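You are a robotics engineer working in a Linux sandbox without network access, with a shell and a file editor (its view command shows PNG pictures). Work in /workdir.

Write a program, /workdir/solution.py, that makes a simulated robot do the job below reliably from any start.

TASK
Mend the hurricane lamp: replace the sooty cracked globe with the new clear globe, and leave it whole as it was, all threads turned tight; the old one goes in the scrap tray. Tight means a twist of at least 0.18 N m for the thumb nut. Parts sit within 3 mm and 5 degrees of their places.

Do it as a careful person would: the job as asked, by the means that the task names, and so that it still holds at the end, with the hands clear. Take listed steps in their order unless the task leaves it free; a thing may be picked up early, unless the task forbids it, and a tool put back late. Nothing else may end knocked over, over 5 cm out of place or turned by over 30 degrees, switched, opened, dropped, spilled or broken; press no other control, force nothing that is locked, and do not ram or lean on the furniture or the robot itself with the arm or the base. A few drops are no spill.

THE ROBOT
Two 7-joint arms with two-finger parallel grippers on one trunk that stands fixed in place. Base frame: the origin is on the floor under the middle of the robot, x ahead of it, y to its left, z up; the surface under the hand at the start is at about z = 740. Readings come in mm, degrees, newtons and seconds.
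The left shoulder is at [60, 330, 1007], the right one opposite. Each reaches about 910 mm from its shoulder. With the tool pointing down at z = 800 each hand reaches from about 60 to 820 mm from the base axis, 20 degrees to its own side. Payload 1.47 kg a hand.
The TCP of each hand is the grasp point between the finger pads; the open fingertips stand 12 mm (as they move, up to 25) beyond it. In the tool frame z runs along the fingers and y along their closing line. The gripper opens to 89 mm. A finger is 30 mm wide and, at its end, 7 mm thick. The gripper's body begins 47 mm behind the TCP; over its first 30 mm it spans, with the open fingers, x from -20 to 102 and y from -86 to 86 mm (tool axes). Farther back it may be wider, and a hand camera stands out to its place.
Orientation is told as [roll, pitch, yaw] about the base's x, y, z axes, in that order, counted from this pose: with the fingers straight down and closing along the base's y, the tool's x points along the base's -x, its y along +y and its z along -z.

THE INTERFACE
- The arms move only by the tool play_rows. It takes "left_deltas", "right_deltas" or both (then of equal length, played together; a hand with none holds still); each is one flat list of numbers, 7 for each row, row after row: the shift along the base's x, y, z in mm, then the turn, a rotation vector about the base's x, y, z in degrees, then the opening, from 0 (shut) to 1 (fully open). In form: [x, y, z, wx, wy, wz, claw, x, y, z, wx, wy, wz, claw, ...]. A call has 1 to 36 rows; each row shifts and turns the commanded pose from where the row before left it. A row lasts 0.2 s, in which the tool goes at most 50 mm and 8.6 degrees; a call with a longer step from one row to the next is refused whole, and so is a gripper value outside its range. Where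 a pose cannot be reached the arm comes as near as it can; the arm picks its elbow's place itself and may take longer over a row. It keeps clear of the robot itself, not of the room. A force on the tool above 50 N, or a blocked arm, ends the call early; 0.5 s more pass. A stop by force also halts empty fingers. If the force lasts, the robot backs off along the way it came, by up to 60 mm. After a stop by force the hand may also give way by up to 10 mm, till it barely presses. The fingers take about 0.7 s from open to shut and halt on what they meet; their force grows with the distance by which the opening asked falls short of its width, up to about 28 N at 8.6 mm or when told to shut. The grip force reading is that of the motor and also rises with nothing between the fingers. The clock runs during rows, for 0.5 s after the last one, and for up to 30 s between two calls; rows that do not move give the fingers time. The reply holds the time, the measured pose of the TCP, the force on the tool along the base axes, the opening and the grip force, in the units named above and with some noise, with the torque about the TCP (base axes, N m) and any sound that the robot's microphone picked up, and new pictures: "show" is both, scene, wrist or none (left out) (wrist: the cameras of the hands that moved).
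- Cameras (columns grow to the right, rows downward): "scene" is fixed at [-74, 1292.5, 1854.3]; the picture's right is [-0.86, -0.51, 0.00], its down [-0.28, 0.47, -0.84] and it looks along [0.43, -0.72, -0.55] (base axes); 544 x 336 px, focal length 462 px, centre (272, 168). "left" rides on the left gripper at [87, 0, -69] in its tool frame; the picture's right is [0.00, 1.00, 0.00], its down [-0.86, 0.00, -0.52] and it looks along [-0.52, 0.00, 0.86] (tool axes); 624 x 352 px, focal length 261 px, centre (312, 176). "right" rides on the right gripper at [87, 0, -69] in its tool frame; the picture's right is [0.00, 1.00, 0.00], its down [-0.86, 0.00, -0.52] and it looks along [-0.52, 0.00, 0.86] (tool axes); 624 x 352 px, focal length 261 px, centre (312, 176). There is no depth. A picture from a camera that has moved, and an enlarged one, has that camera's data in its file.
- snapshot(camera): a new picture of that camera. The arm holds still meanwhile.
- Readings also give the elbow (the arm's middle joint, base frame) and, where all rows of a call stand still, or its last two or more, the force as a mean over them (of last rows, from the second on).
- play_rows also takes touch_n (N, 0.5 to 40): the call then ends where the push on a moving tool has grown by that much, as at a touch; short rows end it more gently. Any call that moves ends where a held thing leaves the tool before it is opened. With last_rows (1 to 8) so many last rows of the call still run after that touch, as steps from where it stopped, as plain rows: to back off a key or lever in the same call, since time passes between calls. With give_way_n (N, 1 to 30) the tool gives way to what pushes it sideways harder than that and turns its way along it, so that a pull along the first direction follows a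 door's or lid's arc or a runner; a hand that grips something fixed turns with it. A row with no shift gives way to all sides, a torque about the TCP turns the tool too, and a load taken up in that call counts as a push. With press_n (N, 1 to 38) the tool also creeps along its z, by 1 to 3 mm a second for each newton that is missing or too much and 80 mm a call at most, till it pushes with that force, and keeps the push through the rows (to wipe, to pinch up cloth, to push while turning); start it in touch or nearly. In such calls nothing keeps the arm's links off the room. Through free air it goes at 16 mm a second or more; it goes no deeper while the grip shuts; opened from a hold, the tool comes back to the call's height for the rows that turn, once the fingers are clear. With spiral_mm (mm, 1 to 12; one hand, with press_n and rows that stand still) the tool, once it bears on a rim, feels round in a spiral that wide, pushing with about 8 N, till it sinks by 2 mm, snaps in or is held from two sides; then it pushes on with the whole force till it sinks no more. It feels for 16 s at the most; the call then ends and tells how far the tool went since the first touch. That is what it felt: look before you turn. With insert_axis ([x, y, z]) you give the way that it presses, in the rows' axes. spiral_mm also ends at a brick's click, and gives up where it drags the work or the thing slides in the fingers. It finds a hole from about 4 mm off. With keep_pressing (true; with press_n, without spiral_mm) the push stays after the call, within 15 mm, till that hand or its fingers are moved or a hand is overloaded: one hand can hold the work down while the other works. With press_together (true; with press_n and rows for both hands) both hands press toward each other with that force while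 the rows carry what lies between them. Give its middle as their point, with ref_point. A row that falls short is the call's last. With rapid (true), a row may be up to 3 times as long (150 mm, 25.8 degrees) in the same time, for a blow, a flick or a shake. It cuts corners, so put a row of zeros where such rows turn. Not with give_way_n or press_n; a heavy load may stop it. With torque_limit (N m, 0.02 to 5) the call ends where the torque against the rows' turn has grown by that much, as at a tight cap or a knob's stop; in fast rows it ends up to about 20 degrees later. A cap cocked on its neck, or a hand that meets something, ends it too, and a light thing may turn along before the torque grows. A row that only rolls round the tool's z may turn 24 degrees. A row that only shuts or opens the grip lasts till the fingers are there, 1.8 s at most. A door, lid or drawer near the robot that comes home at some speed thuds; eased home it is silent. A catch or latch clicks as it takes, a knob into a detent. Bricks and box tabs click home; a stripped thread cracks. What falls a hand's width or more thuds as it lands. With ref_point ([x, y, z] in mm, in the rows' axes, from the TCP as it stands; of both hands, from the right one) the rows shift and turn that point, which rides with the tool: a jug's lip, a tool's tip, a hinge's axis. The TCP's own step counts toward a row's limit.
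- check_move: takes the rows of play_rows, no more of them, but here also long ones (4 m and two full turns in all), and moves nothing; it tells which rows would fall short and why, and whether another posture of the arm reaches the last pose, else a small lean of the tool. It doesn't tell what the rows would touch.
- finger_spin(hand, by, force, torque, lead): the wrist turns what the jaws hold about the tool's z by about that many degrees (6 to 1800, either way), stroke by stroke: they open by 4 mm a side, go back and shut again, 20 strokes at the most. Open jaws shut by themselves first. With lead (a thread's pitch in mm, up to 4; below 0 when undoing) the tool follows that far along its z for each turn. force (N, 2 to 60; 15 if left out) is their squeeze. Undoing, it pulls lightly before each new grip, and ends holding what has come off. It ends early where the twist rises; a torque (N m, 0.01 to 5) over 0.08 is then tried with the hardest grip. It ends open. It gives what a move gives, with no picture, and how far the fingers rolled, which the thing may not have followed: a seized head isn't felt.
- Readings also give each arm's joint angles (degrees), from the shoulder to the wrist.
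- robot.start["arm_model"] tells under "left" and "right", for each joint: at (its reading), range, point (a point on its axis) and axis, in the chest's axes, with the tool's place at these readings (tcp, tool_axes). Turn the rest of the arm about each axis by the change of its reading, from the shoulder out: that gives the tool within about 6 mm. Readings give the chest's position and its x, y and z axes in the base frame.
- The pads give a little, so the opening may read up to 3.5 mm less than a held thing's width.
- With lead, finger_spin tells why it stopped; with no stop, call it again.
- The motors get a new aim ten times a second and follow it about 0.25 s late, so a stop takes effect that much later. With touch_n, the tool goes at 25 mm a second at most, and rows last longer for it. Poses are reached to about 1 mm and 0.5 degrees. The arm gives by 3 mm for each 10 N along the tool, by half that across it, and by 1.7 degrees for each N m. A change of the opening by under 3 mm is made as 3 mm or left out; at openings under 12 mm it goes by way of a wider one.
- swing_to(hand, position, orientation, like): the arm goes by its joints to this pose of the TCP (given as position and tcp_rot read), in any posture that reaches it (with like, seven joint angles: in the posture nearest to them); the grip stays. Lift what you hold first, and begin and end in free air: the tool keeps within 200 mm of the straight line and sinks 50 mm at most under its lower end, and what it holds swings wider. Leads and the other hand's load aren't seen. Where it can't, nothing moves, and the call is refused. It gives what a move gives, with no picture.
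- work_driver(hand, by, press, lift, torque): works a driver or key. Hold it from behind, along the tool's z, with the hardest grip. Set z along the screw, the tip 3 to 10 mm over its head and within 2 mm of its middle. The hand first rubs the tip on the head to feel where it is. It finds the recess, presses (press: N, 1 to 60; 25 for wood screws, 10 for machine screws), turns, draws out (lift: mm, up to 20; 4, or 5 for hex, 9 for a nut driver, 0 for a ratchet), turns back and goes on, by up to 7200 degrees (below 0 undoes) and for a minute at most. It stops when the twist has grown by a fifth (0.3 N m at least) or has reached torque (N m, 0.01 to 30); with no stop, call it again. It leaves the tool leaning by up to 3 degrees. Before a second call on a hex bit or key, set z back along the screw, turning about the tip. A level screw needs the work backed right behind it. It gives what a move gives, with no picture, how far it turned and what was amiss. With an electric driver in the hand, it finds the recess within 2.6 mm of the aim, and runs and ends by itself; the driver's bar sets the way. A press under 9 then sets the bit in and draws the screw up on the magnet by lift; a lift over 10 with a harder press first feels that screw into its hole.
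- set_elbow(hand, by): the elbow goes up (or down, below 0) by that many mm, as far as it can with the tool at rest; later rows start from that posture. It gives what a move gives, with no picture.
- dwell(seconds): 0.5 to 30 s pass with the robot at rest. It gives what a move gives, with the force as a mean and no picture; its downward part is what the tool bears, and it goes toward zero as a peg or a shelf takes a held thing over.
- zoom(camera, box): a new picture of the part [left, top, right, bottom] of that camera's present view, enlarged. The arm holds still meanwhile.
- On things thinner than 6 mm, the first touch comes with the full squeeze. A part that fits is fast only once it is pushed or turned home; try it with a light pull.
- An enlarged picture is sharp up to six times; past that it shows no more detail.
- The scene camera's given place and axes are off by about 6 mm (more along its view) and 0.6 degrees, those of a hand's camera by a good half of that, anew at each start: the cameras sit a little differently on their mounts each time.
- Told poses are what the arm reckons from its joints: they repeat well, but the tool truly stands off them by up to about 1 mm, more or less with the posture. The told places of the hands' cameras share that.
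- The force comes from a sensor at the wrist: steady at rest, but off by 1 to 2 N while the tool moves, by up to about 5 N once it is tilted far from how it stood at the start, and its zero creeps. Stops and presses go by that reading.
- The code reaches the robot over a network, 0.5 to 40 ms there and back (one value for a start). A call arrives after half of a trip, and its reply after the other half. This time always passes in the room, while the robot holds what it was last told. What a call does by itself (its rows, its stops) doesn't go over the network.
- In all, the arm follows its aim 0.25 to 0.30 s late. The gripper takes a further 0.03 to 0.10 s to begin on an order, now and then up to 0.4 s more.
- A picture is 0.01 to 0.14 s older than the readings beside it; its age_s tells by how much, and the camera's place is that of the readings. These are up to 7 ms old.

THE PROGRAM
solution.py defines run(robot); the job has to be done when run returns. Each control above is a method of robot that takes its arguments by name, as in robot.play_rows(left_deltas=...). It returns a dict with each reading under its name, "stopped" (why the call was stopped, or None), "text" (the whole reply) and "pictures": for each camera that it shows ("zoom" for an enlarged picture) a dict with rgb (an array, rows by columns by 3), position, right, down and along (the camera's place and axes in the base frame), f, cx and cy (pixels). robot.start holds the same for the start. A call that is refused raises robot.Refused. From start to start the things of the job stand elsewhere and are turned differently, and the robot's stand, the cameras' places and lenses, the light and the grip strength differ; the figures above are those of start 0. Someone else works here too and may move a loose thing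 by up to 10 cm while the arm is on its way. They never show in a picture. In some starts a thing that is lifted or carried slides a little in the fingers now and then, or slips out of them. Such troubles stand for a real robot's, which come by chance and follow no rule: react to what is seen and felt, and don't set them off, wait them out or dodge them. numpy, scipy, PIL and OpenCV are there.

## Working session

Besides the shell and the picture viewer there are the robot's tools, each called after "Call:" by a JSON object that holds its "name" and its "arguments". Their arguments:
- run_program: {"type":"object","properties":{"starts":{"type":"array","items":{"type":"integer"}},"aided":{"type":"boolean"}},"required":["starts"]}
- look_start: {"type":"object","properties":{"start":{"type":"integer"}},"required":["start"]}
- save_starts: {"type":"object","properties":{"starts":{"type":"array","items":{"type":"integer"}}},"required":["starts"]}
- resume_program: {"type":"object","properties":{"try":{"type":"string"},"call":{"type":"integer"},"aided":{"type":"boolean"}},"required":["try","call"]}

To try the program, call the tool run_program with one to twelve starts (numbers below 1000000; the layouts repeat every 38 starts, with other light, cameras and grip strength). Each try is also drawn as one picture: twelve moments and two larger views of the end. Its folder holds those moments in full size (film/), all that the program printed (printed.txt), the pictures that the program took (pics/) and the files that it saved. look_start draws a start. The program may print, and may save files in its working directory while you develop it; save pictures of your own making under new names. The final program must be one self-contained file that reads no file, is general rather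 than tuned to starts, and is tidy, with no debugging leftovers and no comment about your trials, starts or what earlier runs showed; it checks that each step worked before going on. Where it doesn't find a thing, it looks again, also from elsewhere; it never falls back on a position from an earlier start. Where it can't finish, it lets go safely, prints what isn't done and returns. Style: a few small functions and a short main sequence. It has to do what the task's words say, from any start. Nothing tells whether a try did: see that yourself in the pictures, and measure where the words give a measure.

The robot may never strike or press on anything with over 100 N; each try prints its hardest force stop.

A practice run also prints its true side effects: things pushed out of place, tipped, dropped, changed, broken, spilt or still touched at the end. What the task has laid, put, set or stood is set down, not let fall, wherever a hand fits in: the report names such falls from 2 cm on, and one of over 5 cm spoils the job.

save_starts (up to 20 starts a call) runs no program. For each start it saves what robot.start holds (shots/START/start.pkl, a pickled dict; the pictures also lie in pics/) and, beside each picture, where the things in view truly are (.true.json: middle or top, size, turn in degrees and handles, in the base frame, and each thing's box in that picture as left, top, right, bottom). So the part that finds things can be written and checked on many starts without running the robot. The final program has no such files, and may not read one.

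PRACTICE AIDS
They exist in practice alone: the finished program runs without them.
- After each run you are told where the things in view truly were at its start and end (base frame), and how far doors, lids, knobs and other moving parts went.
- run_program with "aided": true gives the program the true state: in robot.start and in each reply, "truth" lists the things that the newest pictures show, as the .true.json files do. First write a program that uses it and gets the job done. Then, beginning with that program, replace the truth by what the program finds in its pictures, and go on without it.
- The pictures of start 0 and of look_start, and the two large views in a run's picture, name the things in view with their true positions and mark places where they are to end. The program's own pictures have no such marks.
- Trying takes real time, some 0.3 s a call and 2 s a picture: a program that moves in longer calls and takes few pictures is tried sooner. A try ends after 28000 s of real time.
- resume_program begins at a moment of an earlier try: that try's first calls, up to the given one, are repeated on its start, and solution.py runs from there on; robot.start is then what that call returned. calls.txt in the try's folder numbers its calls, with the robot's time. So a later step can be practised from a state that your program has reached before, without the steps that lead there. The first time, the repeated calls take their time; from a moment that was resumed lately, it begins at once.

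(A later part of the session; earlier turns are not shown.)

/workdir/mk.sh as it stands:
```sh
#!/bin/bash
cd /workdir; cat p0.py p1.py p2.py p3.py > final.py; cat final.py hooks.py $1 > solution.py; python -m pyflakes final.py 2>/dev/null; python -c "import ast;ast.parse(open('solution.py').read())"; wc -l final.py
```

```bash
cd /workdir; sed -n '331,$p' p3.py; cat hooks.py; cat exp.py
```

```text
    """The point beside the lamp, between its posts, through which a globe goes in or out."""
    columns = bench.columns()
    points = [hand.carrying_to(at(bench.lamp.foot + span * unit(bench.lamp.yaw + turn), GLOBE_SEAT + 58), stance)
              for span, turn in product((118, 95, 70), (90, -90))]
    points = [hand.within_reach(p, stance) for p in points]
    return min(points, key=lambda p: apart(p, toward) - 10 * min(hand.clearance(p, stance, columns), 12))


def post_grips(bench, nuts):
    """Ways (firmness, point, stance) for the right hand to hold a post while these nuts are turned.

    Another post than theirs holds the lamp best; their own holds it better at its bend than higher up, where it is round.
    """
    hand = bench.right
    for owner in bench.nuts:
        post = bench.post(owner)
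        for height, swivel, lean in product((85, 110, 135), (-60, -50, -40, -30, -20, 20, 30, 40, 50, 60), range(45, 86, 10)):
            stance = np.array([hand.outward(post) + swivel, lean, 180])
            yield 0 if owner in nuts else 2, at(post, TABLE + height) - 10 * axes_of(stance)[:, 2], stance
        swivel = wrap(bearing(bench.lamp.foot - post) - hand.outward(post))
        if len(nuts) == 1 and abs(swivel) < 70:
            stance = np.array([hand.outward(post) + swivel, 48, 180])
            yield 1, at(post + 16 * unit(stance[0]), TABLE + 42.5) - tip_length(14) * axes_of(stance)[:, 2], stance


def hold_lamp(bench, nuts):
    """Take a post in the right hand, so that the lamp stands still while these nuts are turned."""
    hand, columns, rated = bench.right, bench.columns(), []
    left_hand = [(*bench.post(nut)[:2], radius, NUT_SEAT + bottom, 1500) for nut in nuts for radius, bottom in ((42, 0), (110, 70))]
    crowd = np.vstack([columns, left_hand, (0, 0, 2000, 0, TABLE - 5)])
    for firmness, point, stance in post_grips(bench, nuts):
        back = point - 70 * axes_of(stance)[:, 2]
        way = [at(back, HIGH + 35), back, point]
        if all(hand.reaches(p, stance) for p in way) and hand.clearance(point, stance, crowd, 32) > 2:
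            room = min(hand.way_clearance((way[0], stance), (back, stance), columns, 32),
                       hand.way_clearance((back, stance), (point, stance), crowd, 32))
            ease = min(STRETCHED - hand.stretch(point, stance), 30) / 15 - abs(stance[0] - hand.outward(point)) / 40
            rated.append((10 * firmness + min(room, 7) + ease if room > 2.5 else -np.inf, way, stance))
    rating, way, stance = max(rated, key=lambda entry: entry[0], default=(-np.inf, None, None))
    if rating == -np.inf:
        raise Setback("the right hand cannot get at the lamp")
    park(bench, bench.left)
    side = 1 if stance[0] > hand.outward(way[2]) else -1
    hand.open(32)
    hand.swing(way[0], stance, wrist=(110 * side, 30, 60 * side))
    bench.way_back = way[:1]
    hand.move(way[1], step=20)
    bench.way_back = way[:2]
    hand.creep(way[2])
    hand.grasp(bench.lamp)


def free_lamp(bench):
    hand = bench.right
    if bench.way_back:
        park(bench, bench.left)
        hand.open(32)
    while bench.way_back:
        hand.move(bench.way_back.pop(), step=15)
    park(bench, hand)


# ---------------------------------------------------------------- the nuts

def close_on_nut(bench, nut, swivel):
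    """Put the open left fingers round a nut on the lamp."""
    hand = bench.left
    pinpoint(bench, hand, nut, hand.facing(nut.foot))
    hand.swivel_to(swivel)
    hand.settle(nut.foot + (nut.hold + 16) * UP)
    hand.creep(at(hand.aim, nut.foot[2] + nut.hold))
    hand.grasp(nut)


def regrip(bench, nut, swivel):
    hand = bench.left
    nut.foot[2] = bench.seat(nut)[2]
    hand.open(36)
    hand.swivel_to(swivel)
    hand.settle(nut.foot + nut.hold * UP)
    hand.grasp(nut)


def turn_nut(hand, nut, angle, **options):
    """One stroke that follows the thread; False if the twist ended it."""
    before = hand.stance[0]
    free = hand.roll(angle, PITCH * angle / 360 - 0.3 * (abs(angle) > 90), **options)
    nut.undone += (hand.stance[0] - before) / 360
    return free


def leave_nut(hand):
    hand.open(40)
    hand.move(hand.within_reach(hand.aim + 45 * UP, hand.stance), step=15)


def holds_fast(hand):
    """Pull lightly at what is in the fingers; go back if it does not give."""
    start = hand.aim
    hand.move(at(start, hand.pos[2] + 3), step=1.5, rest=3)
    fast = hand.force[2] - hand.idle_force[2] < -1.5
    if fast:
        hand.move(start, step=1.5)
    return fast


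def loosen_nuts(bench):
    hand = bench.left
    measure_lamp(bench)
    hold_lamp(bench, bench.nuts)
    for nut in bench.nuts:
        if not nut.undone:
            close_on_nut(bench, nut, -60)
            turn_nut(hand, nut, 120, turn=10)
            leave_nut(hand)
    free_lamp(bench)


def remove_nut(bench, nut):
    hand = bench.left
    if not nut.fitted:
        return
    close_on_nut(bench, nut, -160)
    for _ in range(14):
        turn_nut(hand, nut, 320)
        if nut.undone > THREAD_TURNS + 0.5 and not holds_fast(hand):
            break
        regrip(bench, nut, -160)
    else:
        raise Setback("a thumb nut does not come off")
    nut.foot, nut.fitted, nut.undone = hand.pos - (nut.hold + 0.5) * UP, False, THREAD_TURNS
    hand.take(nut)
    hand.move(hand.within_reach(hand.aim + 14 * UP, hand.stance), step=4)
    put_aside(bench, hand)


def start_nut(bench, nut):
    """Set a nut on its stud and give it its first turns."""
    hand = bench.left
    remove_nut(bench, nut)
    stance = best_stance(bench, hand, nut, nut.foot, 0)
    if stance is None:
        raise Setback("a thumb nut is hemmed in")
    pinpoint(bench, hand, nut, stance)
    pick(bench, hand, nut, stance, 12)
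    seat = bench.seat(nut)
    travel(bench, hand, seat + (nut.hold + 28) * UP, hand.facing(seat, 150))
    top = hand.pos + hand.axes @ hand.load_foot + NUT_HEIGHT * UP
    view = hand.zoom(hand.look(), [top, at(seat, STUD_TIP)], 18)
    tip = fit_circle(view, "light", stud_tip(view, seat), 2.0)[0]
    hole = fit_circle(view, "light", top, 3.7, edge=-1)[0]
    point = at(tip - (hole - hand.pos), seat[2] + nut.hold)
    hand.settle(point + 10 * UP)
    if hand.lower(at(hand.aim, point[2]), 2) > 2.5:
        raise Setback("a thumb nut does not go onto its stud")
    hand.load, nut.fitted, nut.foot = None, True, at(tip, seat[2])
    hand.move(hand.aim, press_n=3, rest=1)
    turn_nut(hand, nut, -300, torque_limit=0.15)
    regrip(bench, nut, 150)
    turn_nut(hand, nut, -300, torque_limit=0.15)
    if not holds_fast(hand):
        nut.foot, nut.fitted, nut.undone = hand.pos - nut.hold * UP, False, THREAD_TURNS
        hand.take(nut)
        raise Setback("a thumb nut has not caught its thread")
    leave_nut(hand)


def tighten_nut(bench, nut):
    """Run a nut down to its seat, then turn it on in short steps until well past the twist that counts as tight."""
    hand = bench.left
    measure_lamp(bench)
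    hold_lamp(bench, [nut])
    close_on_nut(bench, nut, 150)
    for _ in range(10):
        if not turn_nut(hand, nut, -300, turn=24 if nut.undone > 1.5 else 8, torque_limit=0.1) and nut.undone < 1.5:
            break
        regrip(bench, nut, 150)
    else:
        raise Setback("a thumb nut does not run down")
    regrip(bench, nut, 70)
    twists = []
    for _ in range(35):
        hand.roll(-4, rest=1)
        twist = hand.twist - hand.idle_twist
        if twists or (twist > TIGHT and hand.gap < NUT_FLATS + 0.7):
            twists.append(twist)
        if len(twists) == 5:
            break
    leave_nut(hand)
    free_lamp(bench)
    if max(twists, default=0) < 1.2 * TIGHT:
        raise Setback("a thumb nut does not come tight")


# ---------------------------------------------------------------- crown and globes

def remove_crown(bench):
    hand, crown = bench.left, bench.crown
    if crown.fitted:
        measure_lamp(bench)
        stance = hand.facing(crown.foot, wrap(crown.yaw - hand.outward(crown.foot), 180))
        hand.open(crown.width + 18)
        travel(bench, hand, at(crown.foot, HIGH), stance)
        pick(bench, hand, crown, stance, 26)
        put_aside(bench, hand)


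def fit_crown(bench):
    hand, crown, lamp = bench.left, bench.crown, bench.lamp
    remove_crown(bench)
    measure_lamp(bench)
    swivel = wrap(crown.yaw - hand.outward(crown.foot), 180)
    stance = best_stance(bench, hand, crown, crown.foot, 0, [s for s in (swivel, swivel - 180, swivel + 180) if abs(s) < 160])
    if stance is None:
        raise Setback("the crown is hemmed in")
    pinpoint(bench, hand, crown, stance)
    stance[0] += wrap(crown.yaw - stance[0], 180)
    pick(bench, hand, crown, stance, 12)
    stance = hand.facing(lamp.foot, wrap(lamp.yaw - hand.outward(lamp.foot), 180))
    point = hand.carrying_to(bench.seat(crown), stance)
    travel(bench, hand, point + 30 * UP, stance)
    hand.settle(point + 22 * UP)
    if abs(hand.lower(at(hand.aim, point[2]))) > 3:
        raise Setback("the crown does not go down over the studs")
    crown.fitted = True
    let_go(hand, CROWN_SEAT)
    measure_lamp(bench)


def scrap_old_globe(bench):
    old, tray = bench.old, bench.tray
    if old.fitted or apart(old.foot, tray.foot) > 45:
        hand, start, end = plan_carry(bench, [bench.left, bench.right], old, at(tray.foot, TRAY_FLOOR))
        if hand is bench.right:
            pinpoint(bench, bench.left, old, plan_carry(bench, [bench.left], old, old.foot)[1])
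            park(bench, bench.left)
        pinpoint(bench, hand, old, start)
        from_lamp = old.fitted
        pick(bench, hand, old, start, 58 if from_lamp else 12)
        if from_lamp:
            hand.move(gate(bench, hand, start, tray.foot), step=15)
        travel(bench, hand, hand.carrying_to(at(tray.foot, TABLE + 36), end), end)
        foot, _, score = TRAY.find([hand.look()], tray.foot, 130)
        if score < 0.15:
            raise Setback("the scrap tray is not where it was")
        if apart(foot, tray.foot) > 25:
            tray.foot = foot
            travel(bench, hand, hand.carrying_to(at(tray.foot, TABLE + 36), end), end)
        point = hand.carrying_to(at(tray.foot, TRAY_FLOOR), end)
        hand.move(point + 12 * UP, step=8)
        if abs(hand.lower(point)) > 5:
            raise Setback("the old globe does not come to rest in the tray")
        let_go(hand, TRAY_FLOOR)
        if OLD_GLOBE.find([hand.look()], old.foot, 15)[2] < 0.15:
            raise Setback("the old globe does not stand in the tray")
    park(bench, bench.right)


def fit_new_globe(bench):
    hand, new, lamp = bench.left, bench.new, bench.lamp
    if not new.fitted:
        measure_lamp(bench)
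        _, start, end = plan_carry(bench, [hand], new, bench.seat(new))
        pinpoint(bench, hand, new, start)
        pick(bench, hand, new, start, 12)
        travel(bench, hand, gate(bench, hand, end, new.foot), end)
        hand.move(hand.carrying_to(bench.seat(new) + 58 * UP, end), step=15)
        if GALLERY.find([hand.look()], lamp.foot, 6)[2] < 0.3:
            raise Setback("the lamp is not where it was")
        seat_globe(bench, hand)
    for _ in range(3):
        view = measure_lamp(bench)
        foot = RIM.find([view], bench.seat(new), 8)[0]
        rim, _ = fit_circle(view, "light", foot + GLOBE_HEIGHT * UP, 25.7, edge=0)
        if apart(rim, lamp.foot) < 1.5:
            return
        new.foot = at(rim, GLOBE_SEAT)
        stance = plan_carry(bench, [hand], new, new.foot)[1]
        travel(bench, hand, at(lamp.foot, HIGH), stance)
        pick(bench, hand, new, stance, 5)
        seat_globe(bench, hand)
    raise Setback("the new globe does not stand in the middle of the lamp")


def seat_globe(bench, hand):
    point = hand.carrying_to(bench.seat(bench.new), hand.stance)
    hand.settle(at(point, min(hand.aim[2], point[2] + 20)))
    if abs(hand.lower(at(hand.aim, point[2]))) > 5:
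        raise Setback("the new globe does not go down into its seat")
    bench.new.fitted = True
    let_go(hand, GLOBE_SEAT)


# ---------------------------------------------------------------- the job

def get_bearings(bench):
    calibrate(bench)
    take_stock(bench)


def finish(bench):
    measure_lamp(bench)
    park(bench, bench.left)


def stand_clear(bench):
    """Put down whatever is held and take both hands up."""
    for hand in (bench.left, bench.right):
        if hand.load:
            hand.move(hand.within_reach(hand.aim + 25 * UP, hand.stance), step=8)
            put_aside(bench, hand)
        elif hand.stance is not None and hand.stance[2] == 0:
            hand.open(max(40, hand.gap + 10))
            hand.move(hand.within_reach(at(hand.aim, max(hand.aim[2], HIGH)), hand.stance), step=15)
    free_lamp(bench)


def persist(bench, step, *arguments):
    """Do a step; after a setback look over the table afresh and try again."""
    for attempt in range(5):
        try:
            if attempt or not bench.views:
                stand_clear(bench)
                survey(bench)
                if step is not get_bearings:
                    take_stock(bench)
            step(bench, *arguments)
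            return True
        except Setback as setback:
            print(f"{step.__name__.replace('_', ' ')}: {setback}")
    return False


def run(robot):
    bench = Bench(robot)
    steps = [(get_bearings,), (loosen_nuts,), *((remove_nut, nut) for nut in bench.nuts), (remove_crown,),
             (scrap_old_globe,), (fit_new_globe,), (fit_crown,), *((start_nut, nut) for nut in bench.nuts),
             *((tighten_nut, nut) for nut in bench.nuts), (finish,)]
    while steps and persist(bench, *steps[0]):
        steps.pop(0)
    if steps:
        persist(bench, stand_clear)
        print("Not done:", ", ".join(step[0].__name__.replace("_", " ") for step in steps))
    else:
        print("The lamp is mended.")

# ---- dev hooks
import pickle, traceback, builtins, functools
_LOG=open('log.txt','w');_SH=[];_ST={'t':0,'depth':0,'truth':None,'where':[]}
def _f(x):
    if isinstance(x,np.ndarray): return str(np.round(x,2).tolist()) if x.size<=9 else 'arr'
    if isinstance(x,(float,np.floating)): return '%.3g'%x if abs(x)<10 else '%.1f'%x
    if isinstance(x,(tuple,list)): return '('+','.join(_f(y) for y in x)+')' if len(x)<=30 else '..'
    if isinstance(x,Thing): return x.name
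    if isinstance(x,Hand): return x.side[0].upper()
    if isinstance(x,Shape): return next(k for k,v in globals().items() if v is x)
    if isinstance(x,(View,Bench)): return '_'
    return getattr(x,'__name__',str(x))
def _log(*a): builtins.print('%6.1f'%_ST['t'],' '*_ST['depth'],*a,file=_LOG,flush=True)
def print(*a): builtins.print(*a);_log('PRINT',*a)
def _wrap(f,enter=False,state=False):
    @functools.wraps(f)
    def g(*a,**k):
        nm=f.__name__;ar=' '.join(s for s in map(_f,a) if s not in('_','(_)'))
        if enter: _log('>',nm,ar);_ST['depth']+=1;_ST['where'].append(nm)
        try: r=f(*a,**k)
        except Setback as e:
            if not enter: _log('!',nm,ar,e)
            raise
        finally:
            if enter: _ST['depth']-=1;_ST['where'].pop()
        if not enter:
            h=a[0]
            _log(nm,ar,'->',_f(r),*(['pos',_f(h.pos),'F',_f(h.force),'tw',_f(h.twist),'gap',h.gap,'J',_ST.get(h.side)] if state else []))
        return r
    return g
for _n in 'survey calibrate take_stock search measure_lamp pinpoint pick set_down put_aside remove_nut remove_crown scrap_old_globe fit_new_globe seat_globe fit_crown start_nut loosen_nuts hold_lamp free_lamp tighten_nut finish stand_clear stand_up fetch'.split():
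    if _n in globals(): globals()[_n]=_wrap(globals()[_n],True)
for _n in 'fit_circle stud_tip free_spot plan_carry still_on_lamp holds_fast'.split():
    if _n in globals(): globals()[_n]=_wrap(globals()[_n])
Shape.find=_wrap(Shape.find);Bench.place_lamp=_wrap(Bench.place_lamp)
for _n in 'lower grasp settle roll creep'.split(): setattr(Hand,_n,_wrap(getattr(Hand,_n),state=True))
_play=Hand.play
def _p(self,rows,point,stance,**k):
    try: return _play(self,rows,point,stance,**k)
    except Setback as e: _log('! play call',_ST.get('n'),self.side,e,'to',_f(point),_f(stance),'pos',_f(self.pos),'F',_f(self.force),'gap',self.gap,'J',_ST.get(self.side));raise
Hand.play=_p
_call=Hand.call
def _c(self,control,**k):
    r=_call(self,control,**k)
    _ST['n']=_ST.get('n',0)+1
    if 'time_s' in r: _ST['t']=r['time_s']
    if self.side+'_joint angles' in r: _ST[self.side]=[round(x) for x in r[self.side+'_joint angles']]
    if r.get('stopped') and 'asked' not in r['stopped'] or 'heard' in r['text']: _log('STOP call',_ST['n'],r.get('stopped'),[l for l in r['text'].split('\n') if 'heard' in l],_f(np.array(r[self.side+'_position'])))
    if control in('snapshot','zoom'):
        p=dict(list(r['pictures'].values())[0]);p['rgb']=cv2.imencode('.png',p['rgb'])[1]
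        _SH.append(dict(tag='/'.join(_ST['where']),pic=p,truth=r.get('truth'),pos=self.pos,axes=self.axes,gap=float(self.gap),gain=self.gain,mount=self.mount,side=self.side,zoom=control=='zoom',call=_ST['n']))
        tr=' '.join('%s%s%s'%(t['name'].split()[-1 if 'globe' not in t['name'] else 0][:5],[round(x) for x in t.get('centre')]+[round(t['yaw'])],'T%d'%t['tilt'] if t.get('tilt') else '') for t in r.get('truth') or [] if 'centre' in t and any(w in t['name'] for w in('lamp','globe','nut','scrap'))) if control=='snapshot' else ''
        _log('PIC',len(_SH)-1,'call',_ST['n'],control,tr.replace(', ',','))
    return r
Hand.call=_c
_run=run
def run(robot):
    try: _run(robot)
    except Exception: _log(traceback.format_exc());raise
    finally: pickle.dump(_SH,open('shots.pkl','wb'))

# ---- experiment harness
def revive(robot):
    r=robot.snapshot(camera='scene')
    pics={s:robot.snapshot(camera=s)['pictures'][s] for s in('left','right')}
    st=dict(robot.start);st.update(robot.dwell(seconds=0.5));st['pictures']=pics
    class P:
        start=st
        def __getattr__(s,n): return getattr(robot,n)
    b=Bench(P())
    for h in(b.left,b.right):
        z=h.axes[:,2];x=h.axes[:,0]
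        if z[2]<-0.999:
            hd=bearing(x);J=st[h.side+'_joint angles'];o=h.outward(h.pos)
            h.stance=np.array([o+wrap(hd-o),0,0.])
        else:
            e=Rotation.from_matrix(h.axes@np.diag([1.,-1,-1])).as_euler('ZYZ',degrees=True)
            h.stance=np.array([wrap(e[0]+180),e[1],wrap(e[2]+180)])
        h.claw=min(1,float(h.gap)/FULL_GAP)
    return b,r
def T(robot,cam='scene'):
    o={}
    for t in robot.snapshot(camera=cam)['truth']: o.setdefault(t['name'],[]).append((np.array(t.get('centre',t.get('top')),float),t['yaw']))
    return o
def know(b,robot):
    t=T(robot);c,y=t['lamp tank'][0]
    for p in b.parts: p.fitted=p is not b.old
    b.place_lamp(c,y);
    if 'sooty cracked globe' in t: b.old.foot=at(t['sooty cracked globe'][0][0],TRAY_FLOOR);b.tray.foot=at(b.old.foot,TABLE)
    return t
def experiment(f):
    def run(robot):
        try: f(robot)
        except Exception: _log(traceback.format_exc());raise
        finally: pickle.dump(_SH,open('shots.pkl','wb'))
    return run
```

```bash
cd /workdir; sed -i 's/top, 3.7, edge=-1/top, 3.85, edge=-1/' p3.py; ./mk.sh
```

```text
1093 final.py
```

Call:
{"name": "run_program", "arguments": {"starts": [41,44,55,64,74,47,75,45,72,57,67,42], "aided": true}}

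```text
start 41: the program ran to its end; ended at 477 s after 299 calls; force stops 0; side effects: hum dish was pushed out of place; hurr globe old is still touched; picture: runs/026_start41/film.png
truly, at the start (base frame, mm): lamp tank middle [513.0, 157.0, 831.0], turned -129.0 degrees; clear globe middle [378.0, -26.0, 795.0], turned 63.0 degrees; lamp crown middle [513.0, 157.0, 934.0], turned -129.0 degrees; thumb nut middle [556.0, 210.0, 918.0], turned -129.0 degrees; thumb nut middle [469.0, 105.0, 918.0], turned -129.0 degrees; sooty cracked globe middle [513.0, 157.0, 851.0], turned -129.0 degrees; scrap tray top [603.0, -135.0, 744.0], turned -148.0 degrees; scrap tray middle [603.0, -135.0, 752.0], turned -148.0 degrees; perch ring middle [565.0, 470.0, 746.0], turned -90.0 degrees
truly, at the end (base frame, mm): lamp tank middle [512.0, 155.0, 831.0], turned -127.0 degrees; clear globe middle [378.0, -26.0, 795.0], turned 63.0 degrees; lamp crown middle [672.0, 279.0, 776.0], turned 175.0 degrees; thumb nut middle [351.0, 131.0, 747.0], turned -15.0 degrees; sooty cracked globe middle [411.0, -157.0, 800.0], turned 172.0 degrees; scrap tray top [603.0, -135.0, 744.0], turned -148.0 degrees; scrap tray middle [603.0, -135.0, 752.0], turned -148.0 degrees; leaflet middle [847.0, -10.0, 873.0], turned -88.0 degrees
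scrap old globe: the old globe does not come to rest in the tray
scrap old globe: the old globe does not come to rest where it should
scrap old globe: the old globe does not come to rest where it should
scrap old globe: the old globe does not come to rest where it should
scrap old globe: the old globe does not come to rest where it should
stand clear: the old globe does not come to rest where it should
stand clear: the old globe does not come to rest where it should
stand clear: the old globe does not come to rest where it should
stand clear: the old globe does not come to rest where it should
stand clear: the old globe does not come to rest where it should
Not done: scrap old globe, fit new globe, fit crown, start nut, start nut, tighten nut, tighten nut, finish

start 44: the program ran to its end; ended at 927 s after 610 calls; force stops 0; side effects: none; picture: runs/026_start44/film.png
truly, at the start (base frame, mm): lamp tank middle [639.0, 107.0, 831.0], turned -137.0 degrees; clear globe middle [400.0, -1.0, 795.0], turned -142.0 degrees; lamp crown middle [639.0, 107.0, 934.0], turned -137.0 degrees; thumb nut middle [689.0, 154.0, 918.0], turned -137.0 degrees; thumb nut middle [590.0, 60.0, 918.0], turned -137.0 degrees; sooty cracked globe middle [639.0, 107.0, 851.0], turned -137.0 degrees; scrap tray top [711.0, -94.0, 744.0], turned -77.0 degrees
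truly, at the end (base frame, mm): lamp tank middle [640.0, 109.0, 831.0], turned -136.0 degrees; clear globe middle [640.0, 110.0, 851.0], turned -91.0 degrees; lamp crown middle [641.0, 109.0, 934.0], turned -136.0 degrees; thumb nut middle [689.0, 156.0, 918.0], turned -90.0 degrees; thumb nut middle [591.0, 62.0, 918.0], turned 21.0 degrees; sooty cracked globe middle [732.0, -86.0, 799.0], turned -150.0 degrees; scrap tray top [711.0, -94.0, 744.0], turned -77.0 degrees; perch ring middle [615.0, 470.0, 746.0], turned -90.0 degrees
fit crown: the crown does not go down over the studs
The lamp is mended.

start 55: the program ran to its end; ended at 348 s after 227 calls; force stops 0; side effects: none; picture: runs/026_start55/film.png
truly, at the start (base frame, mm): lamp tank middle [703.0, 209.0, 831.0], turned -132.0 degrees; clear globe middle [492.0, 81.0, 795.0], turned -61.0 degrees; lamp crown middle [703.0, 209.0, 934.0], turned -132.0 degrees; thumb nut middle [749.0, 259.0, 918.0], turned -132.0 degrees; thumb nut middle [658.0, 158.0, 918.0], turned -132.0 degrees; sooty cracked globe middle [703.0, 209.0, 851.0], turned -132.0 degrees; scrap tray top [415.0, -109.0, 744.0], turned 80.0 degrees; scrap tray middle [415.0, -109.0, 752.0], turned 80.0 degrees
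truly, at the end (base frame, mm): lamp tank middle [704.0, 209.0, 831.0], turned -132.0 degrees; clear globe middle [492.0, 81.0, 795.0], turned -61.0 degrees; lamp crown middle [704.0, 209.0, 934.0], turned -132.0 degrees; thumb nut middle [749.0, 260.0, 918.0], turned -132.0 degrees; thumb nut middle [659.0, 158.0, 918.0], turned -132.0 degrees; sooty cracked globe middle [704.0, 209.0, 851.0], turned -132.0 degrees; scrap tray top [415.0, -109.0, 744.0], turned 80.0 degrees; perch ring middle [615.0, 520.0, 746.0], turned -90.0 degrees
get bearings: an outline is not clear in the picture
get bearings: an outline is not clear in the picture
loosen nuts: there is no free way
loosen nuts: there is no free way
loosen nuts: there is no free way
loosen nuts: there is no free way
loosen nuts: there is no free way
Not done: loosen nuts, remove nut, remove nut, remove crown, scrap old globe, fit new globe, fit crown, start nut, start nut, tighten nut, tighten nut, finish

start 64: the program ran to its end; ended at 859 s after 588 calls; force stops 0; side effects: none; picture: runs/026_start64/film.png
truly, at the start (base frame, mm): lamp tank middle [588.0, 301.0, 831.0], turned -114.0 degrees; clear globe middle [547.0, -67.0, 795.0], turned 11.0 degrees; lamp crown middle [588.0, 301.0, 934.0], turned -114.0 degrees; thumb nut middle [615.0, 363.0, 918.0], turned -114.0 degrees; thumb nut middle [561.0, 238.0, 918.0], turned -114.0 degrees; sooty cracked globe middle [588.0, 301.0, 851.0], turned -114.0 degrees; scrap tray top [749.0, -53.0, 744.0], turned -93.0 degrees
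truly, at the end (base frame, mm): lamp tank middle [592.0, 298.0, 831.0], turned -118.0 degrees; clear globe middle [592.0, 298.0, 851.0], turned 72.0 degrees; lamp crown middle [592.0, 298.0, 934.0], turned -118.0 degrees; thumb nut middle [623.0, 358.0, 918.0], turned 15.0 degrees; thumb nut middle [560.0, 237.0, 918.0], turned 29.0 degrees; sooty cracked globe middle [738.0, -51.0, 799.0], turned -178.0 degrees
fit crown: the crown does not go down over the studs
The lamp is mended.

start 74: the program ran to its end; ended at 919 s after 615 calls; force stops 0; side effects: none; picture: runs/026_start74/film.png
truly, at the start (base frame, mm): lamp tank middle [611.0, 227.0, 831.0], turned -135.0 degrees; clear globe middle [545.0, -8.0, 795.0], turned -21.0 degrees; lamp crown middle [611.0, 227.0, 934.0], turned -135.0 degrees; thumb nut middle [659.0, 276.0, 918.0], turned -135.0 degrees; thumb nut middle [563.0, 179.0, 918.0], turned -135.0 degrees; sooty cracked globe middle [611.0, 227.0, 851.0], turned -135.0 degrees; scrap tray top [696.0, -58.0, 744.0], turned -87.0 degrees; scrap tray middle [696.0, -58.0, 752.0], turned -87.0 degrees
truly, at the end (base frame, mm): lamp tank middle [610.0, 219.0, 831.0], turned -138.0 degrees; clear globe middle [609.0, 218.0, 851.0], turned 18.0 degrees; lamp crown middle [610.0, 219.0, 934.0], turned -138.0 degrees; thumb nut middle [660.0, 265.0, 918.0], turned 18.0 degrees; thumb nut middle [560.0, 174.0, 918.0], turned -16.0 degrees; sooty cracked globe middle [690.0, -59.0, 799.0], turned -174.0 degrees; scrap tray top [696.0, -58.0, 744.0], turned -87.0 degrees; perch ring middle [615.0, 570.0, 746.0], turned -90.0 degrees
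start nut: a thumb nut is not where it was
start nut: a thumb nut does not go onto its stud
The lamp is mended.

start 47: the program ran to its end; ended at 540 s after 340 calls; force stops 0; side effects: none; picture: runs/026_start47/film.png
truly, at the start (base frame, mm): lamp tank middle [670.0, 351.0, 831.0], turned -178.0 degrees; clear globe middle [465.0, 152.0, 795.0], turned 36.0 degrees; lamp crown middle [670.0, 351.0, 934.0], turned -178.0 degrees; thumb nut middle [738.0, 353.0, 918.0], turned -178.0 degrees; thumb nut middle [602.0, 348.0, 918.0], turned -178.0 degrees; sooty cracked globe middle [670.0, 351.0, 851.0], turned -178.0 degrees; scrap tray top [726.0, 186.0, 744.0], turned 88.0 degrees
truly, at the end (base frame, mm): lamp tank middle [668.0, 347.0, 831.0], turned -174.0 degrees; clear globe middle [465.0, 152.0, 795.0], turned 36.0 degrees; lamp crown middle [412.0, 341.0, 776.0], turned -178.0 degrees; thumb nut middle [530.0, 429.0, 747.0], turned -139.0 degrees; thumb nut middle [541.0, 261.0, 747.0], turned -163.0 degrees; sooty cracked globe middle [717.0, 176.0, 799.0], turned 171.0 degrees; scrap tray middle [726.0, 186.0, 752.0], turned 88.0 degrees; leaflet middle [941.0, 229.0, 873.0], turned -87.0 degrees; hanging eye middle [770.0, 590.0, 764.0], turned -90.0 degrees; perch ring middle [615.0, 620.0, 746.0], turned -90.0 degrees; ant moat middle [780.0, 680.0, 752.0], turned -90.0 degrees
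fit new globe: a stud is not in sight
fit new globe: a stud is not in sight
fit new globe: a stud is not in sight
fit new globe: a stud is not in sight
fit new globe: a stud is not in sight
Not done: fit new globe, fit crown, start nut, start nut, tighten nut, tighten nut, finish

start 75: the program ran to its end; ended at 548 s after 335 calls; force stops 0; side effects: none; picture: runs/026_start75/film.png
truly, at the start (base frame, mm): lamp tank middle [673.0, 292.0, 831.0], turned -73.0 degrees; clear globe middle [693.0, 134.0, 795.0], turned -5.0 degrees; lamp crown middle [673.0, 292.0, 934.0], turned -73.0 degrees; thumb nut middle [654.0, 357.0, 918.0], turned -73.0 degrees; thumb nut middle [693.0, 227.0, 918.0], turned -73.0 degrees; sooty cracked globe middle [673.0, 292.0, 851.0], turned -73.0 degrees; scrap tray top [741.0, -6.0, 744.0], turned -88.0 degrees
truly, at the end (base frame, mm): lamp tank middle [675.0, 292.0, 831.0], turned -67.0 degrees; clear globe middle [693.0, 134.0, 795.0], turned -5.0 degrees; lamp crown middle [490.0, 111.0, 776.0], turned -31.0 degrees; thumb nut middle [549.0, 399.0, 747.0], turned -39.0 degrees; thumb nut middle [512.0, 290.0, 747.0], turned -60.0 degrees; sooty cracked globe middle [739.0, -5.0, 799.0], turned -60.0 degrees; scrap tray top [741.0, -6.0, 744.0], turned -88.0 degrees; scrap tray middle [741.0, -6.0, 752.0], turned -88.0 degrees; leaflet middle [1020.0, 126.0, 873.0], turned -88.0 degrees; perch ring middle [715.0, 620.0, 746.0], turned -90.0 degrees; hanging eye middle [870.0, 590.0, 764.0], turned -90.0 degrees
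fit new globe: a stud is not in sight
fit new globe: a stud is not in sight
fit new globe: a stud is not in sight
fit new globe: a stud is not in sight
fit new globe: a stud is not in sight
Not done: fit new globe, fit crown, start nut, start nut, tighten nut, tighten nut, finish

start 45: the program ran to its end; ended at 778 s after 528 calls; force stops 0; side effects: none; picture: runs/026_start45/film.png
truly, at the start (base frame, mm): lamp tank middle [398.0, 123.0, 831.0], turned -94.0 degrees; clear globe middle [397.0, -43.0, 795.0], turned 18.0 degrees; lamp crown middle [398.0, 123.0, 934.0], turned -94.0 degrees; thumb nut middle [402.0, 191.0, 918.0], turned -94.0 degrees; thumb nut middle [393.0, 55.0, 918.0], turned -94.0 degrees; sooty cracked globe middle [398.0, 123.0, 851.0], turned -94.0 degrees; scrap tray top [646.0, -149.0, 744.0], turned -89.0 degrees; scrap tray middle [646.0, -149.0, 752.0], turned -89.0 degrees
truly, at the end (base frame, mm): lamp tank middle [381.0, 122.0, 831.0], turned -95.0 degrees; clear globe middle [383.0, 123.0, 851.0], turned 12.0 degrees; lamp crown middle [381.0, 122.0, 934.0], turned -95.0 degrees; thumb nut middle [643.0, 359.0, 752.0], turned -141.0 degrees; thumb nut middle [260.0, 20.0, 747.0], turned -99.0 degrees; sooty cracked globe middle [627.0, -150.0, 799.0], turned -129.0 degrees; scrap tray top [646.0, -149.0, 744.0], turned -89.0 degrees; hanging eye middle [720.0, 440.0, 764.0], turned -90.0 degrees; perch ring middle [565.0, 470.0, 746.0], turned -90.0 degrees
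get bearings: an outline is not clear in the picture
remove nut: the thumb nut slipped out of the fingers
fit crown: the crown does not go down over the studs
start nut: a thumb nut has not caught its thread
start nut: a thumb nut has not caught its thread
start nut: the thumb nut slipped out of the fingers
start nut: a thumb nut is not where it was
start nut: a thumb nut is not where it was
Not done: start nut, start nut, tighten nut, tighten nut, finish

start 72: the program ran to its end; ended at 788 s after 542 calls; force stops 0; side effects: none; picture: runs/026_start72/film.png
truly, at the start (base frame, mm): lamp tank middle [417.0, 201.0, 831.0], turned -44.0 degrees; clear globe middle [383.0, 39.0, 795.0], turned -93.0 degrees; lamp crown middle [417.0, 201.0, 934.0], turned -44.0 degrees; thumb nut middle [368.0, 248.0, 918.0], turned -44.0 degrees; thumb nut middle [466.0, 154.0, 918.0], turned -44.0 degrees; sooty cracked globe middle [417.0, 201.0, 851.0], turned -44.0 degrees; scrap tray top [604.0, -49.0, 744.0], turned -74.0 degrees; perch ring middle [565.0, 570.0, 746.0], turned -90.0 degrees
truly, at the end (base frame, mm): lamp tank middle [415.0, 205.0, 831.0], turned -45.0 degrees; clear globe middle [417.0, 205.0, 851.0], turned -72.0 degrees; lamp crown middle [415.0, 205.0, 934.0], turned -45.0 degrees; thumb nut middle [368.0, 253.0, 918.0], turned 75.0 degrees; thumb nut middle [463.0, 156.0, 918.0], turned 117.0 degrees; sooty cracked globe middle [599.0, -50.0, 799.0], turned -59.0 degrees; scrap tray top [604.0, -49.0, 744.0], turned -74.0 degrees
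The lamp is mended.

start 57: the program ran to its end; ended at 632 s after 363 calls; force stops 0; side effects: hum dish was pushed out of place; picture: runs/026_start57/film.png
truly, at the start (base frame, mm): lamp tank middle [602.0, 21.0, 831.0], turned -125.0 degrees; clear globe middle [491.0, -184.0, 795.0], turned 86.0 degrees; lamp crown middle [602.0, 21.0, 934.0], turned -125.0 degrees; thumb nut middle [641.0, 77.0, 918.0], turned -125.0 degrees; thumb nut middle [563.0, -35.0, 918.0], turned -125.0 degrees; sooty cracked globe middle [602.0, 21.0, 851.0], turned -125.0 degrees; scrap tray top [676.0, -224.0, 744.0], turned -93.0 degrees
truly, at the end (base frame, mm): lamp tank middle [602.0, 24.0, 831.0], turned -125.0 degrees; clear globe middle [491.0, -184.0, 795.0], turned 86.0 degrees; lamp crown middle [420.0, -30.0, 776.0], turned 135.0 degrees; thumb nut middle [460.0, 99.0, 747.0], turned -135.0 degrees; thumb nut middle [560.0, 180.0, 747.0], turned -81.0 degrees; sooty cracked globe middle [676.0, 190.0, 795.0], turned -148.0 degrees
scrap old globe: the left hand fell short
scrap old globe: the old globe is not where it was
scrap old globe: the old globe is not where it was
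scrap old globe: the old globe is not where it was
scrap old globe: the old globe is not where it was
Not done: scrap old globe, fit new globe, fit crown, start nut, start nut, tighten nut, tighten nut, finish

start 67: the program ran to its end; ended at 381 s after 250 calls; force stops 0; side effects: hurr crown is still touched; picture: runs/026_start67/film.png
truly, at the start (base frame, mm): lamp tank middle [590.0, 159.0, 831.0], turned -114.0 degrees; clear globe middle [350.0, -17.0, 795.0], turned -41.0 degrees; lamp crown middle [590.0, 159.0, 934.0], turned -114.0 degrees; thumb nut middle [618.0, 221.0, 918.0], turned -114.0 degrees; thumb nut middle [562.0, 97.0, 918.0], turned -114.0 degrees; sooty cracked globe middle [590.0, 159.0, 851.0], turned -114.0 degrees; scrap tray top [656.0, -37.0, 744.0], turned -83.0 degrees; scrap tray middle [656.0, -37.0, 752.0], turned -83.0 degrees
truly, at the end (base frame, mm): lamp tank middle [593.0, 161.0, 831.0], turned -113.0 degrees; clear globe middle [350.0, -17.0, 795.0], turned -41.0 degrees; lamp crown middle [380.0, 689.0, 900.0], turned -131.0 degrees; thumb nut middle [439.0, 219.0, 747.0], turned -48.0 degrees; thumb nut middle [440.0, 100.0, 747.0], turned -109.0 degrees; sooty cracked globe middle [593.0, 160.0, 851.0], turned -113.0 degrees; scrap tray top [656.0, -37.0, 744.0], turned -83.0 degrees; feeder dish middle [555.0, 810.0, 800.0], turned -90.0 degrees; perch ring middle [565.0, 570.0, 746.0], turned -90.0 degrees; hanging eye middle [720.0, 540.0, 764.0], turned -90.0 degrees
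remove crown: the crown does not come to rest where it should
remove crown: the crown does not come to rest where it should
remove crown: the crown does not come to rest where it should
remove crown: the crown does not come to rest where it should
remove crown: the crown does not come to rest where it should
stand clear: there is no free place for the crown
stand clear: there is no free place for the crown
stand clear: there is no free place for the crown
stand clear: there is no free place for the crown
stand clear: there is no free place for the crown
Not done: remove crown, scrap old globe, fit new globe, fit crown, start nut, start nut, tighten nut, tighten nut, finish

start 42: the program ran to its end; ended at 905 s after 619 calls; force stops 0; side effects: none; picture: runs/026_start42/film.png
truly, at the start (base frame, mm): lamp tank middle [585.0, 116.0, 831.0], turned -110.0 degrees; clear globe middle [536.0, -64.0, 795.0], turned 174.0 degrees; lamp crown middle [585.0, 116.0, 934.0], turned -110.0 degrees; thumb nut middle [609.0, 180.0, 918.0], turned -110.0 degrees; thumb nut middle [562.0, 52.0, 918.0], turned -110.0 degrees; sooty cracked globe middle [585.0, 116.0, 851.0], turned -110.0 degrees; scrap tray top [681.0, -167.0, 744.0], turned -9.0 degrees
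truly, at the end (base frame, mm): lamp tank middle [624.0, 59.0, 831.0], turned -166.0 degrees; clear globe middle [623.0, 58.0, 851.0], turned 110.0 degrees; lamp crown middle [624.0, 59.0, 934.0], turned -166.0 degrees; thumb nut middle [690.0, 75.0, 918.0], turned 47.0 degrees; thumb nut middle [558.0, 43.0, 918.0], turned -35.0 degrees
remove nut: the thumb nut slipped out of the fingers
remove crown: a stud is not in sight
The lamp is mended.
```

```bash
cd /workdir; grep -n -A32 '> scrap_old_globe' runs/026_start41/log.txt | cut -c1-260 | head -60; echo; grep -n -E 'PRINT|STOP|! ' runs/026_start55/log.txt | cut -c1-260| head -20
```

```text
182: 335.5  > scrap_old_globe 
183- 335.5   plan_carry (L,R) old globe [557.0, 689.0, 744.0] -> (L,[8.82, 0.0, 0.0],[35.84, 0.0, 0.0])
184- 335.5   > pinpoint L old globe [8.82, 0.0, 0.0]
185- 341.1    PIC 23 call 223 snapshot tank[512,155,831,-127] clear[378,-26,795,63] crown[672,279,776,175] nut[411,279,747,-74] nut[351,131,747,-15] sooty[513,155,851,-127] tray[603,-135,752,-148]
186- 341.1    find RIM [512.24, 154.74, 796.0] 12 -> ([512.24, 154.74, 796.0],0,0.578)
187- 341.1    PIC 24 call 224 zoom 
188- 341.1    fit_circle light [512.24, 154.74, 906.0] 25.7 -> ([513.09, 154.25, 906.0],25.7)
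189- 341.1   > pick L old globe [8.82, 0.0, 0.0] 58
190- 345.0    creep L [513.09, 154.25, 912.0] -> None pos [513.3, 154.3, 911.3] F [-0.3, -0.6, 0.5] tw 0 gap 72.0 J [22, 7, -1, 118, 0, 55, 30]
191- 346.8    grasp L old globe -> None pos [513.1, 154.4, 911.3] F [-0.5, -0.6, 0.8] tw 0 gap 52.5 J [22, 7, -1, 118, 0, 55, 30]
192- 359.4   PIC 25 call 234 snapshot tank[512,155,831,-127] clear[378,-26,795,63] crown[672,279,776,175] nut[411,279,747,-74] nut[351,131,747,-15] sooty[555,688,824,-99]T1
193- 359.4   find TRAY [557.0, 689.0, 740.0] 130 -> ([548.0, 776.0, 740.0],5,0.498)
194- 366.3   lower L [547.54, 776.35, 859.3] -> 14.1 pos [547.0, 775.8, 873.4] F [-1.0, -1.2, -0.1] tw -0.01 gap 52.0 J [-27, 46, -25, 69, 19, 69, -16]
195- 366.3  PRINT scrap old globe: the old globe does not come to rest in the tray
196- 366.3  > stand_clear 
197- 367.7   > put_aside L
198- 367.7    free_spot L old globe -> ([510.0, 310.0, 740.0],[-2.54, 0.0, 0.0])
199- 367.7    > set_down L [510.0, 310.0, 740.0] [-2.54, 0.0, 0.0]
200- 379.6     lower L [509.86, 310.56, 855.3] -> 8.1 pos [510.9, 311.1, 863.4] F [-0.5, -0.9, 0.7] tw 0 gap 52.0 J [11, 5, -8, 130, 1, 45, 0]
201- 379.6  PRINT scrap old globe: the old globe does not come to rest where it should
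202- 379.6  > stand_clear 
203- 381.0   > put_aside L
204- 381.0    free_spot L old globe -> ([510.0, 0.0, 740.0],[-36.25, 0.0, 0.0])
205- 381.0    > set_down L [510.0, 0.0, 740.0] [-36.25, 0.0, 0.0]
206- 394.9     lower L [510.19, 0.54, 855.3] -> 7.7 pos [510.4, -0.4, 863.0] F [0.0, -0.8, 0.4] tw 0 gap 52.0 J [28, 24, 10, 104, -5, 53, 4]
207- 394.9  PRINT scrap old globe: the old globe does not come to rest where it should
208- 394.9  > stand_clear 
209- 396.3   > put_aside L
210- 396.3    free_spot L old globe -> ([630.0, 40.0, 740.0],[-26.97, 0.0, 0.0])
211- 396.3    > set_down L [630.0, 40.0, 740.0] [-26.97, 0.0, 0.0]
212- 404.1     lower L [630.1, 40.57, 855.3] -> 7.8 pos [630.9, 40.5, 863.1] F [-0.5, -0.5, 0.6] tw -0.01 gap 52.0 J [23, 39, 6, 79, -4, 62, 2]
213- 404.1  PRINT scrap old globe: the old globe does not come to rest where it should
214- 404.1  > stand_clear 

39:  37.2   ! fit_circle gold [750.0, 257.53, 925.0] 12.6 an outline is not clear in the picture
40:  37.2  PRINT get bearings: an outline is not clear in the picture
79:  83.2   ! fit_circle gold [750.0, 259.03, 925.0] 12.6 an outline is not clear in the picture
80:  83.2  PRINT get bearings: an outline is not clear in the picture
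146: 151.3  PRINT loosen nuts: there is no free way
175: 197.3  PRINT loosen nuts: there is no free way
204: 243.8  PRINT loosen nuts: there is no free way
233: 290.8  PRINT loosen nuts: there is no free way
262: 337.2  PRINT loosen nuts: there is no free way
265: 347.7  PRINT Not done: loosen nuts, remove nut, remove nut, remove crown, scrap old globe, fit new globe, fit crown, start nut, start nut, tighten nut, tighten nut, finish
```

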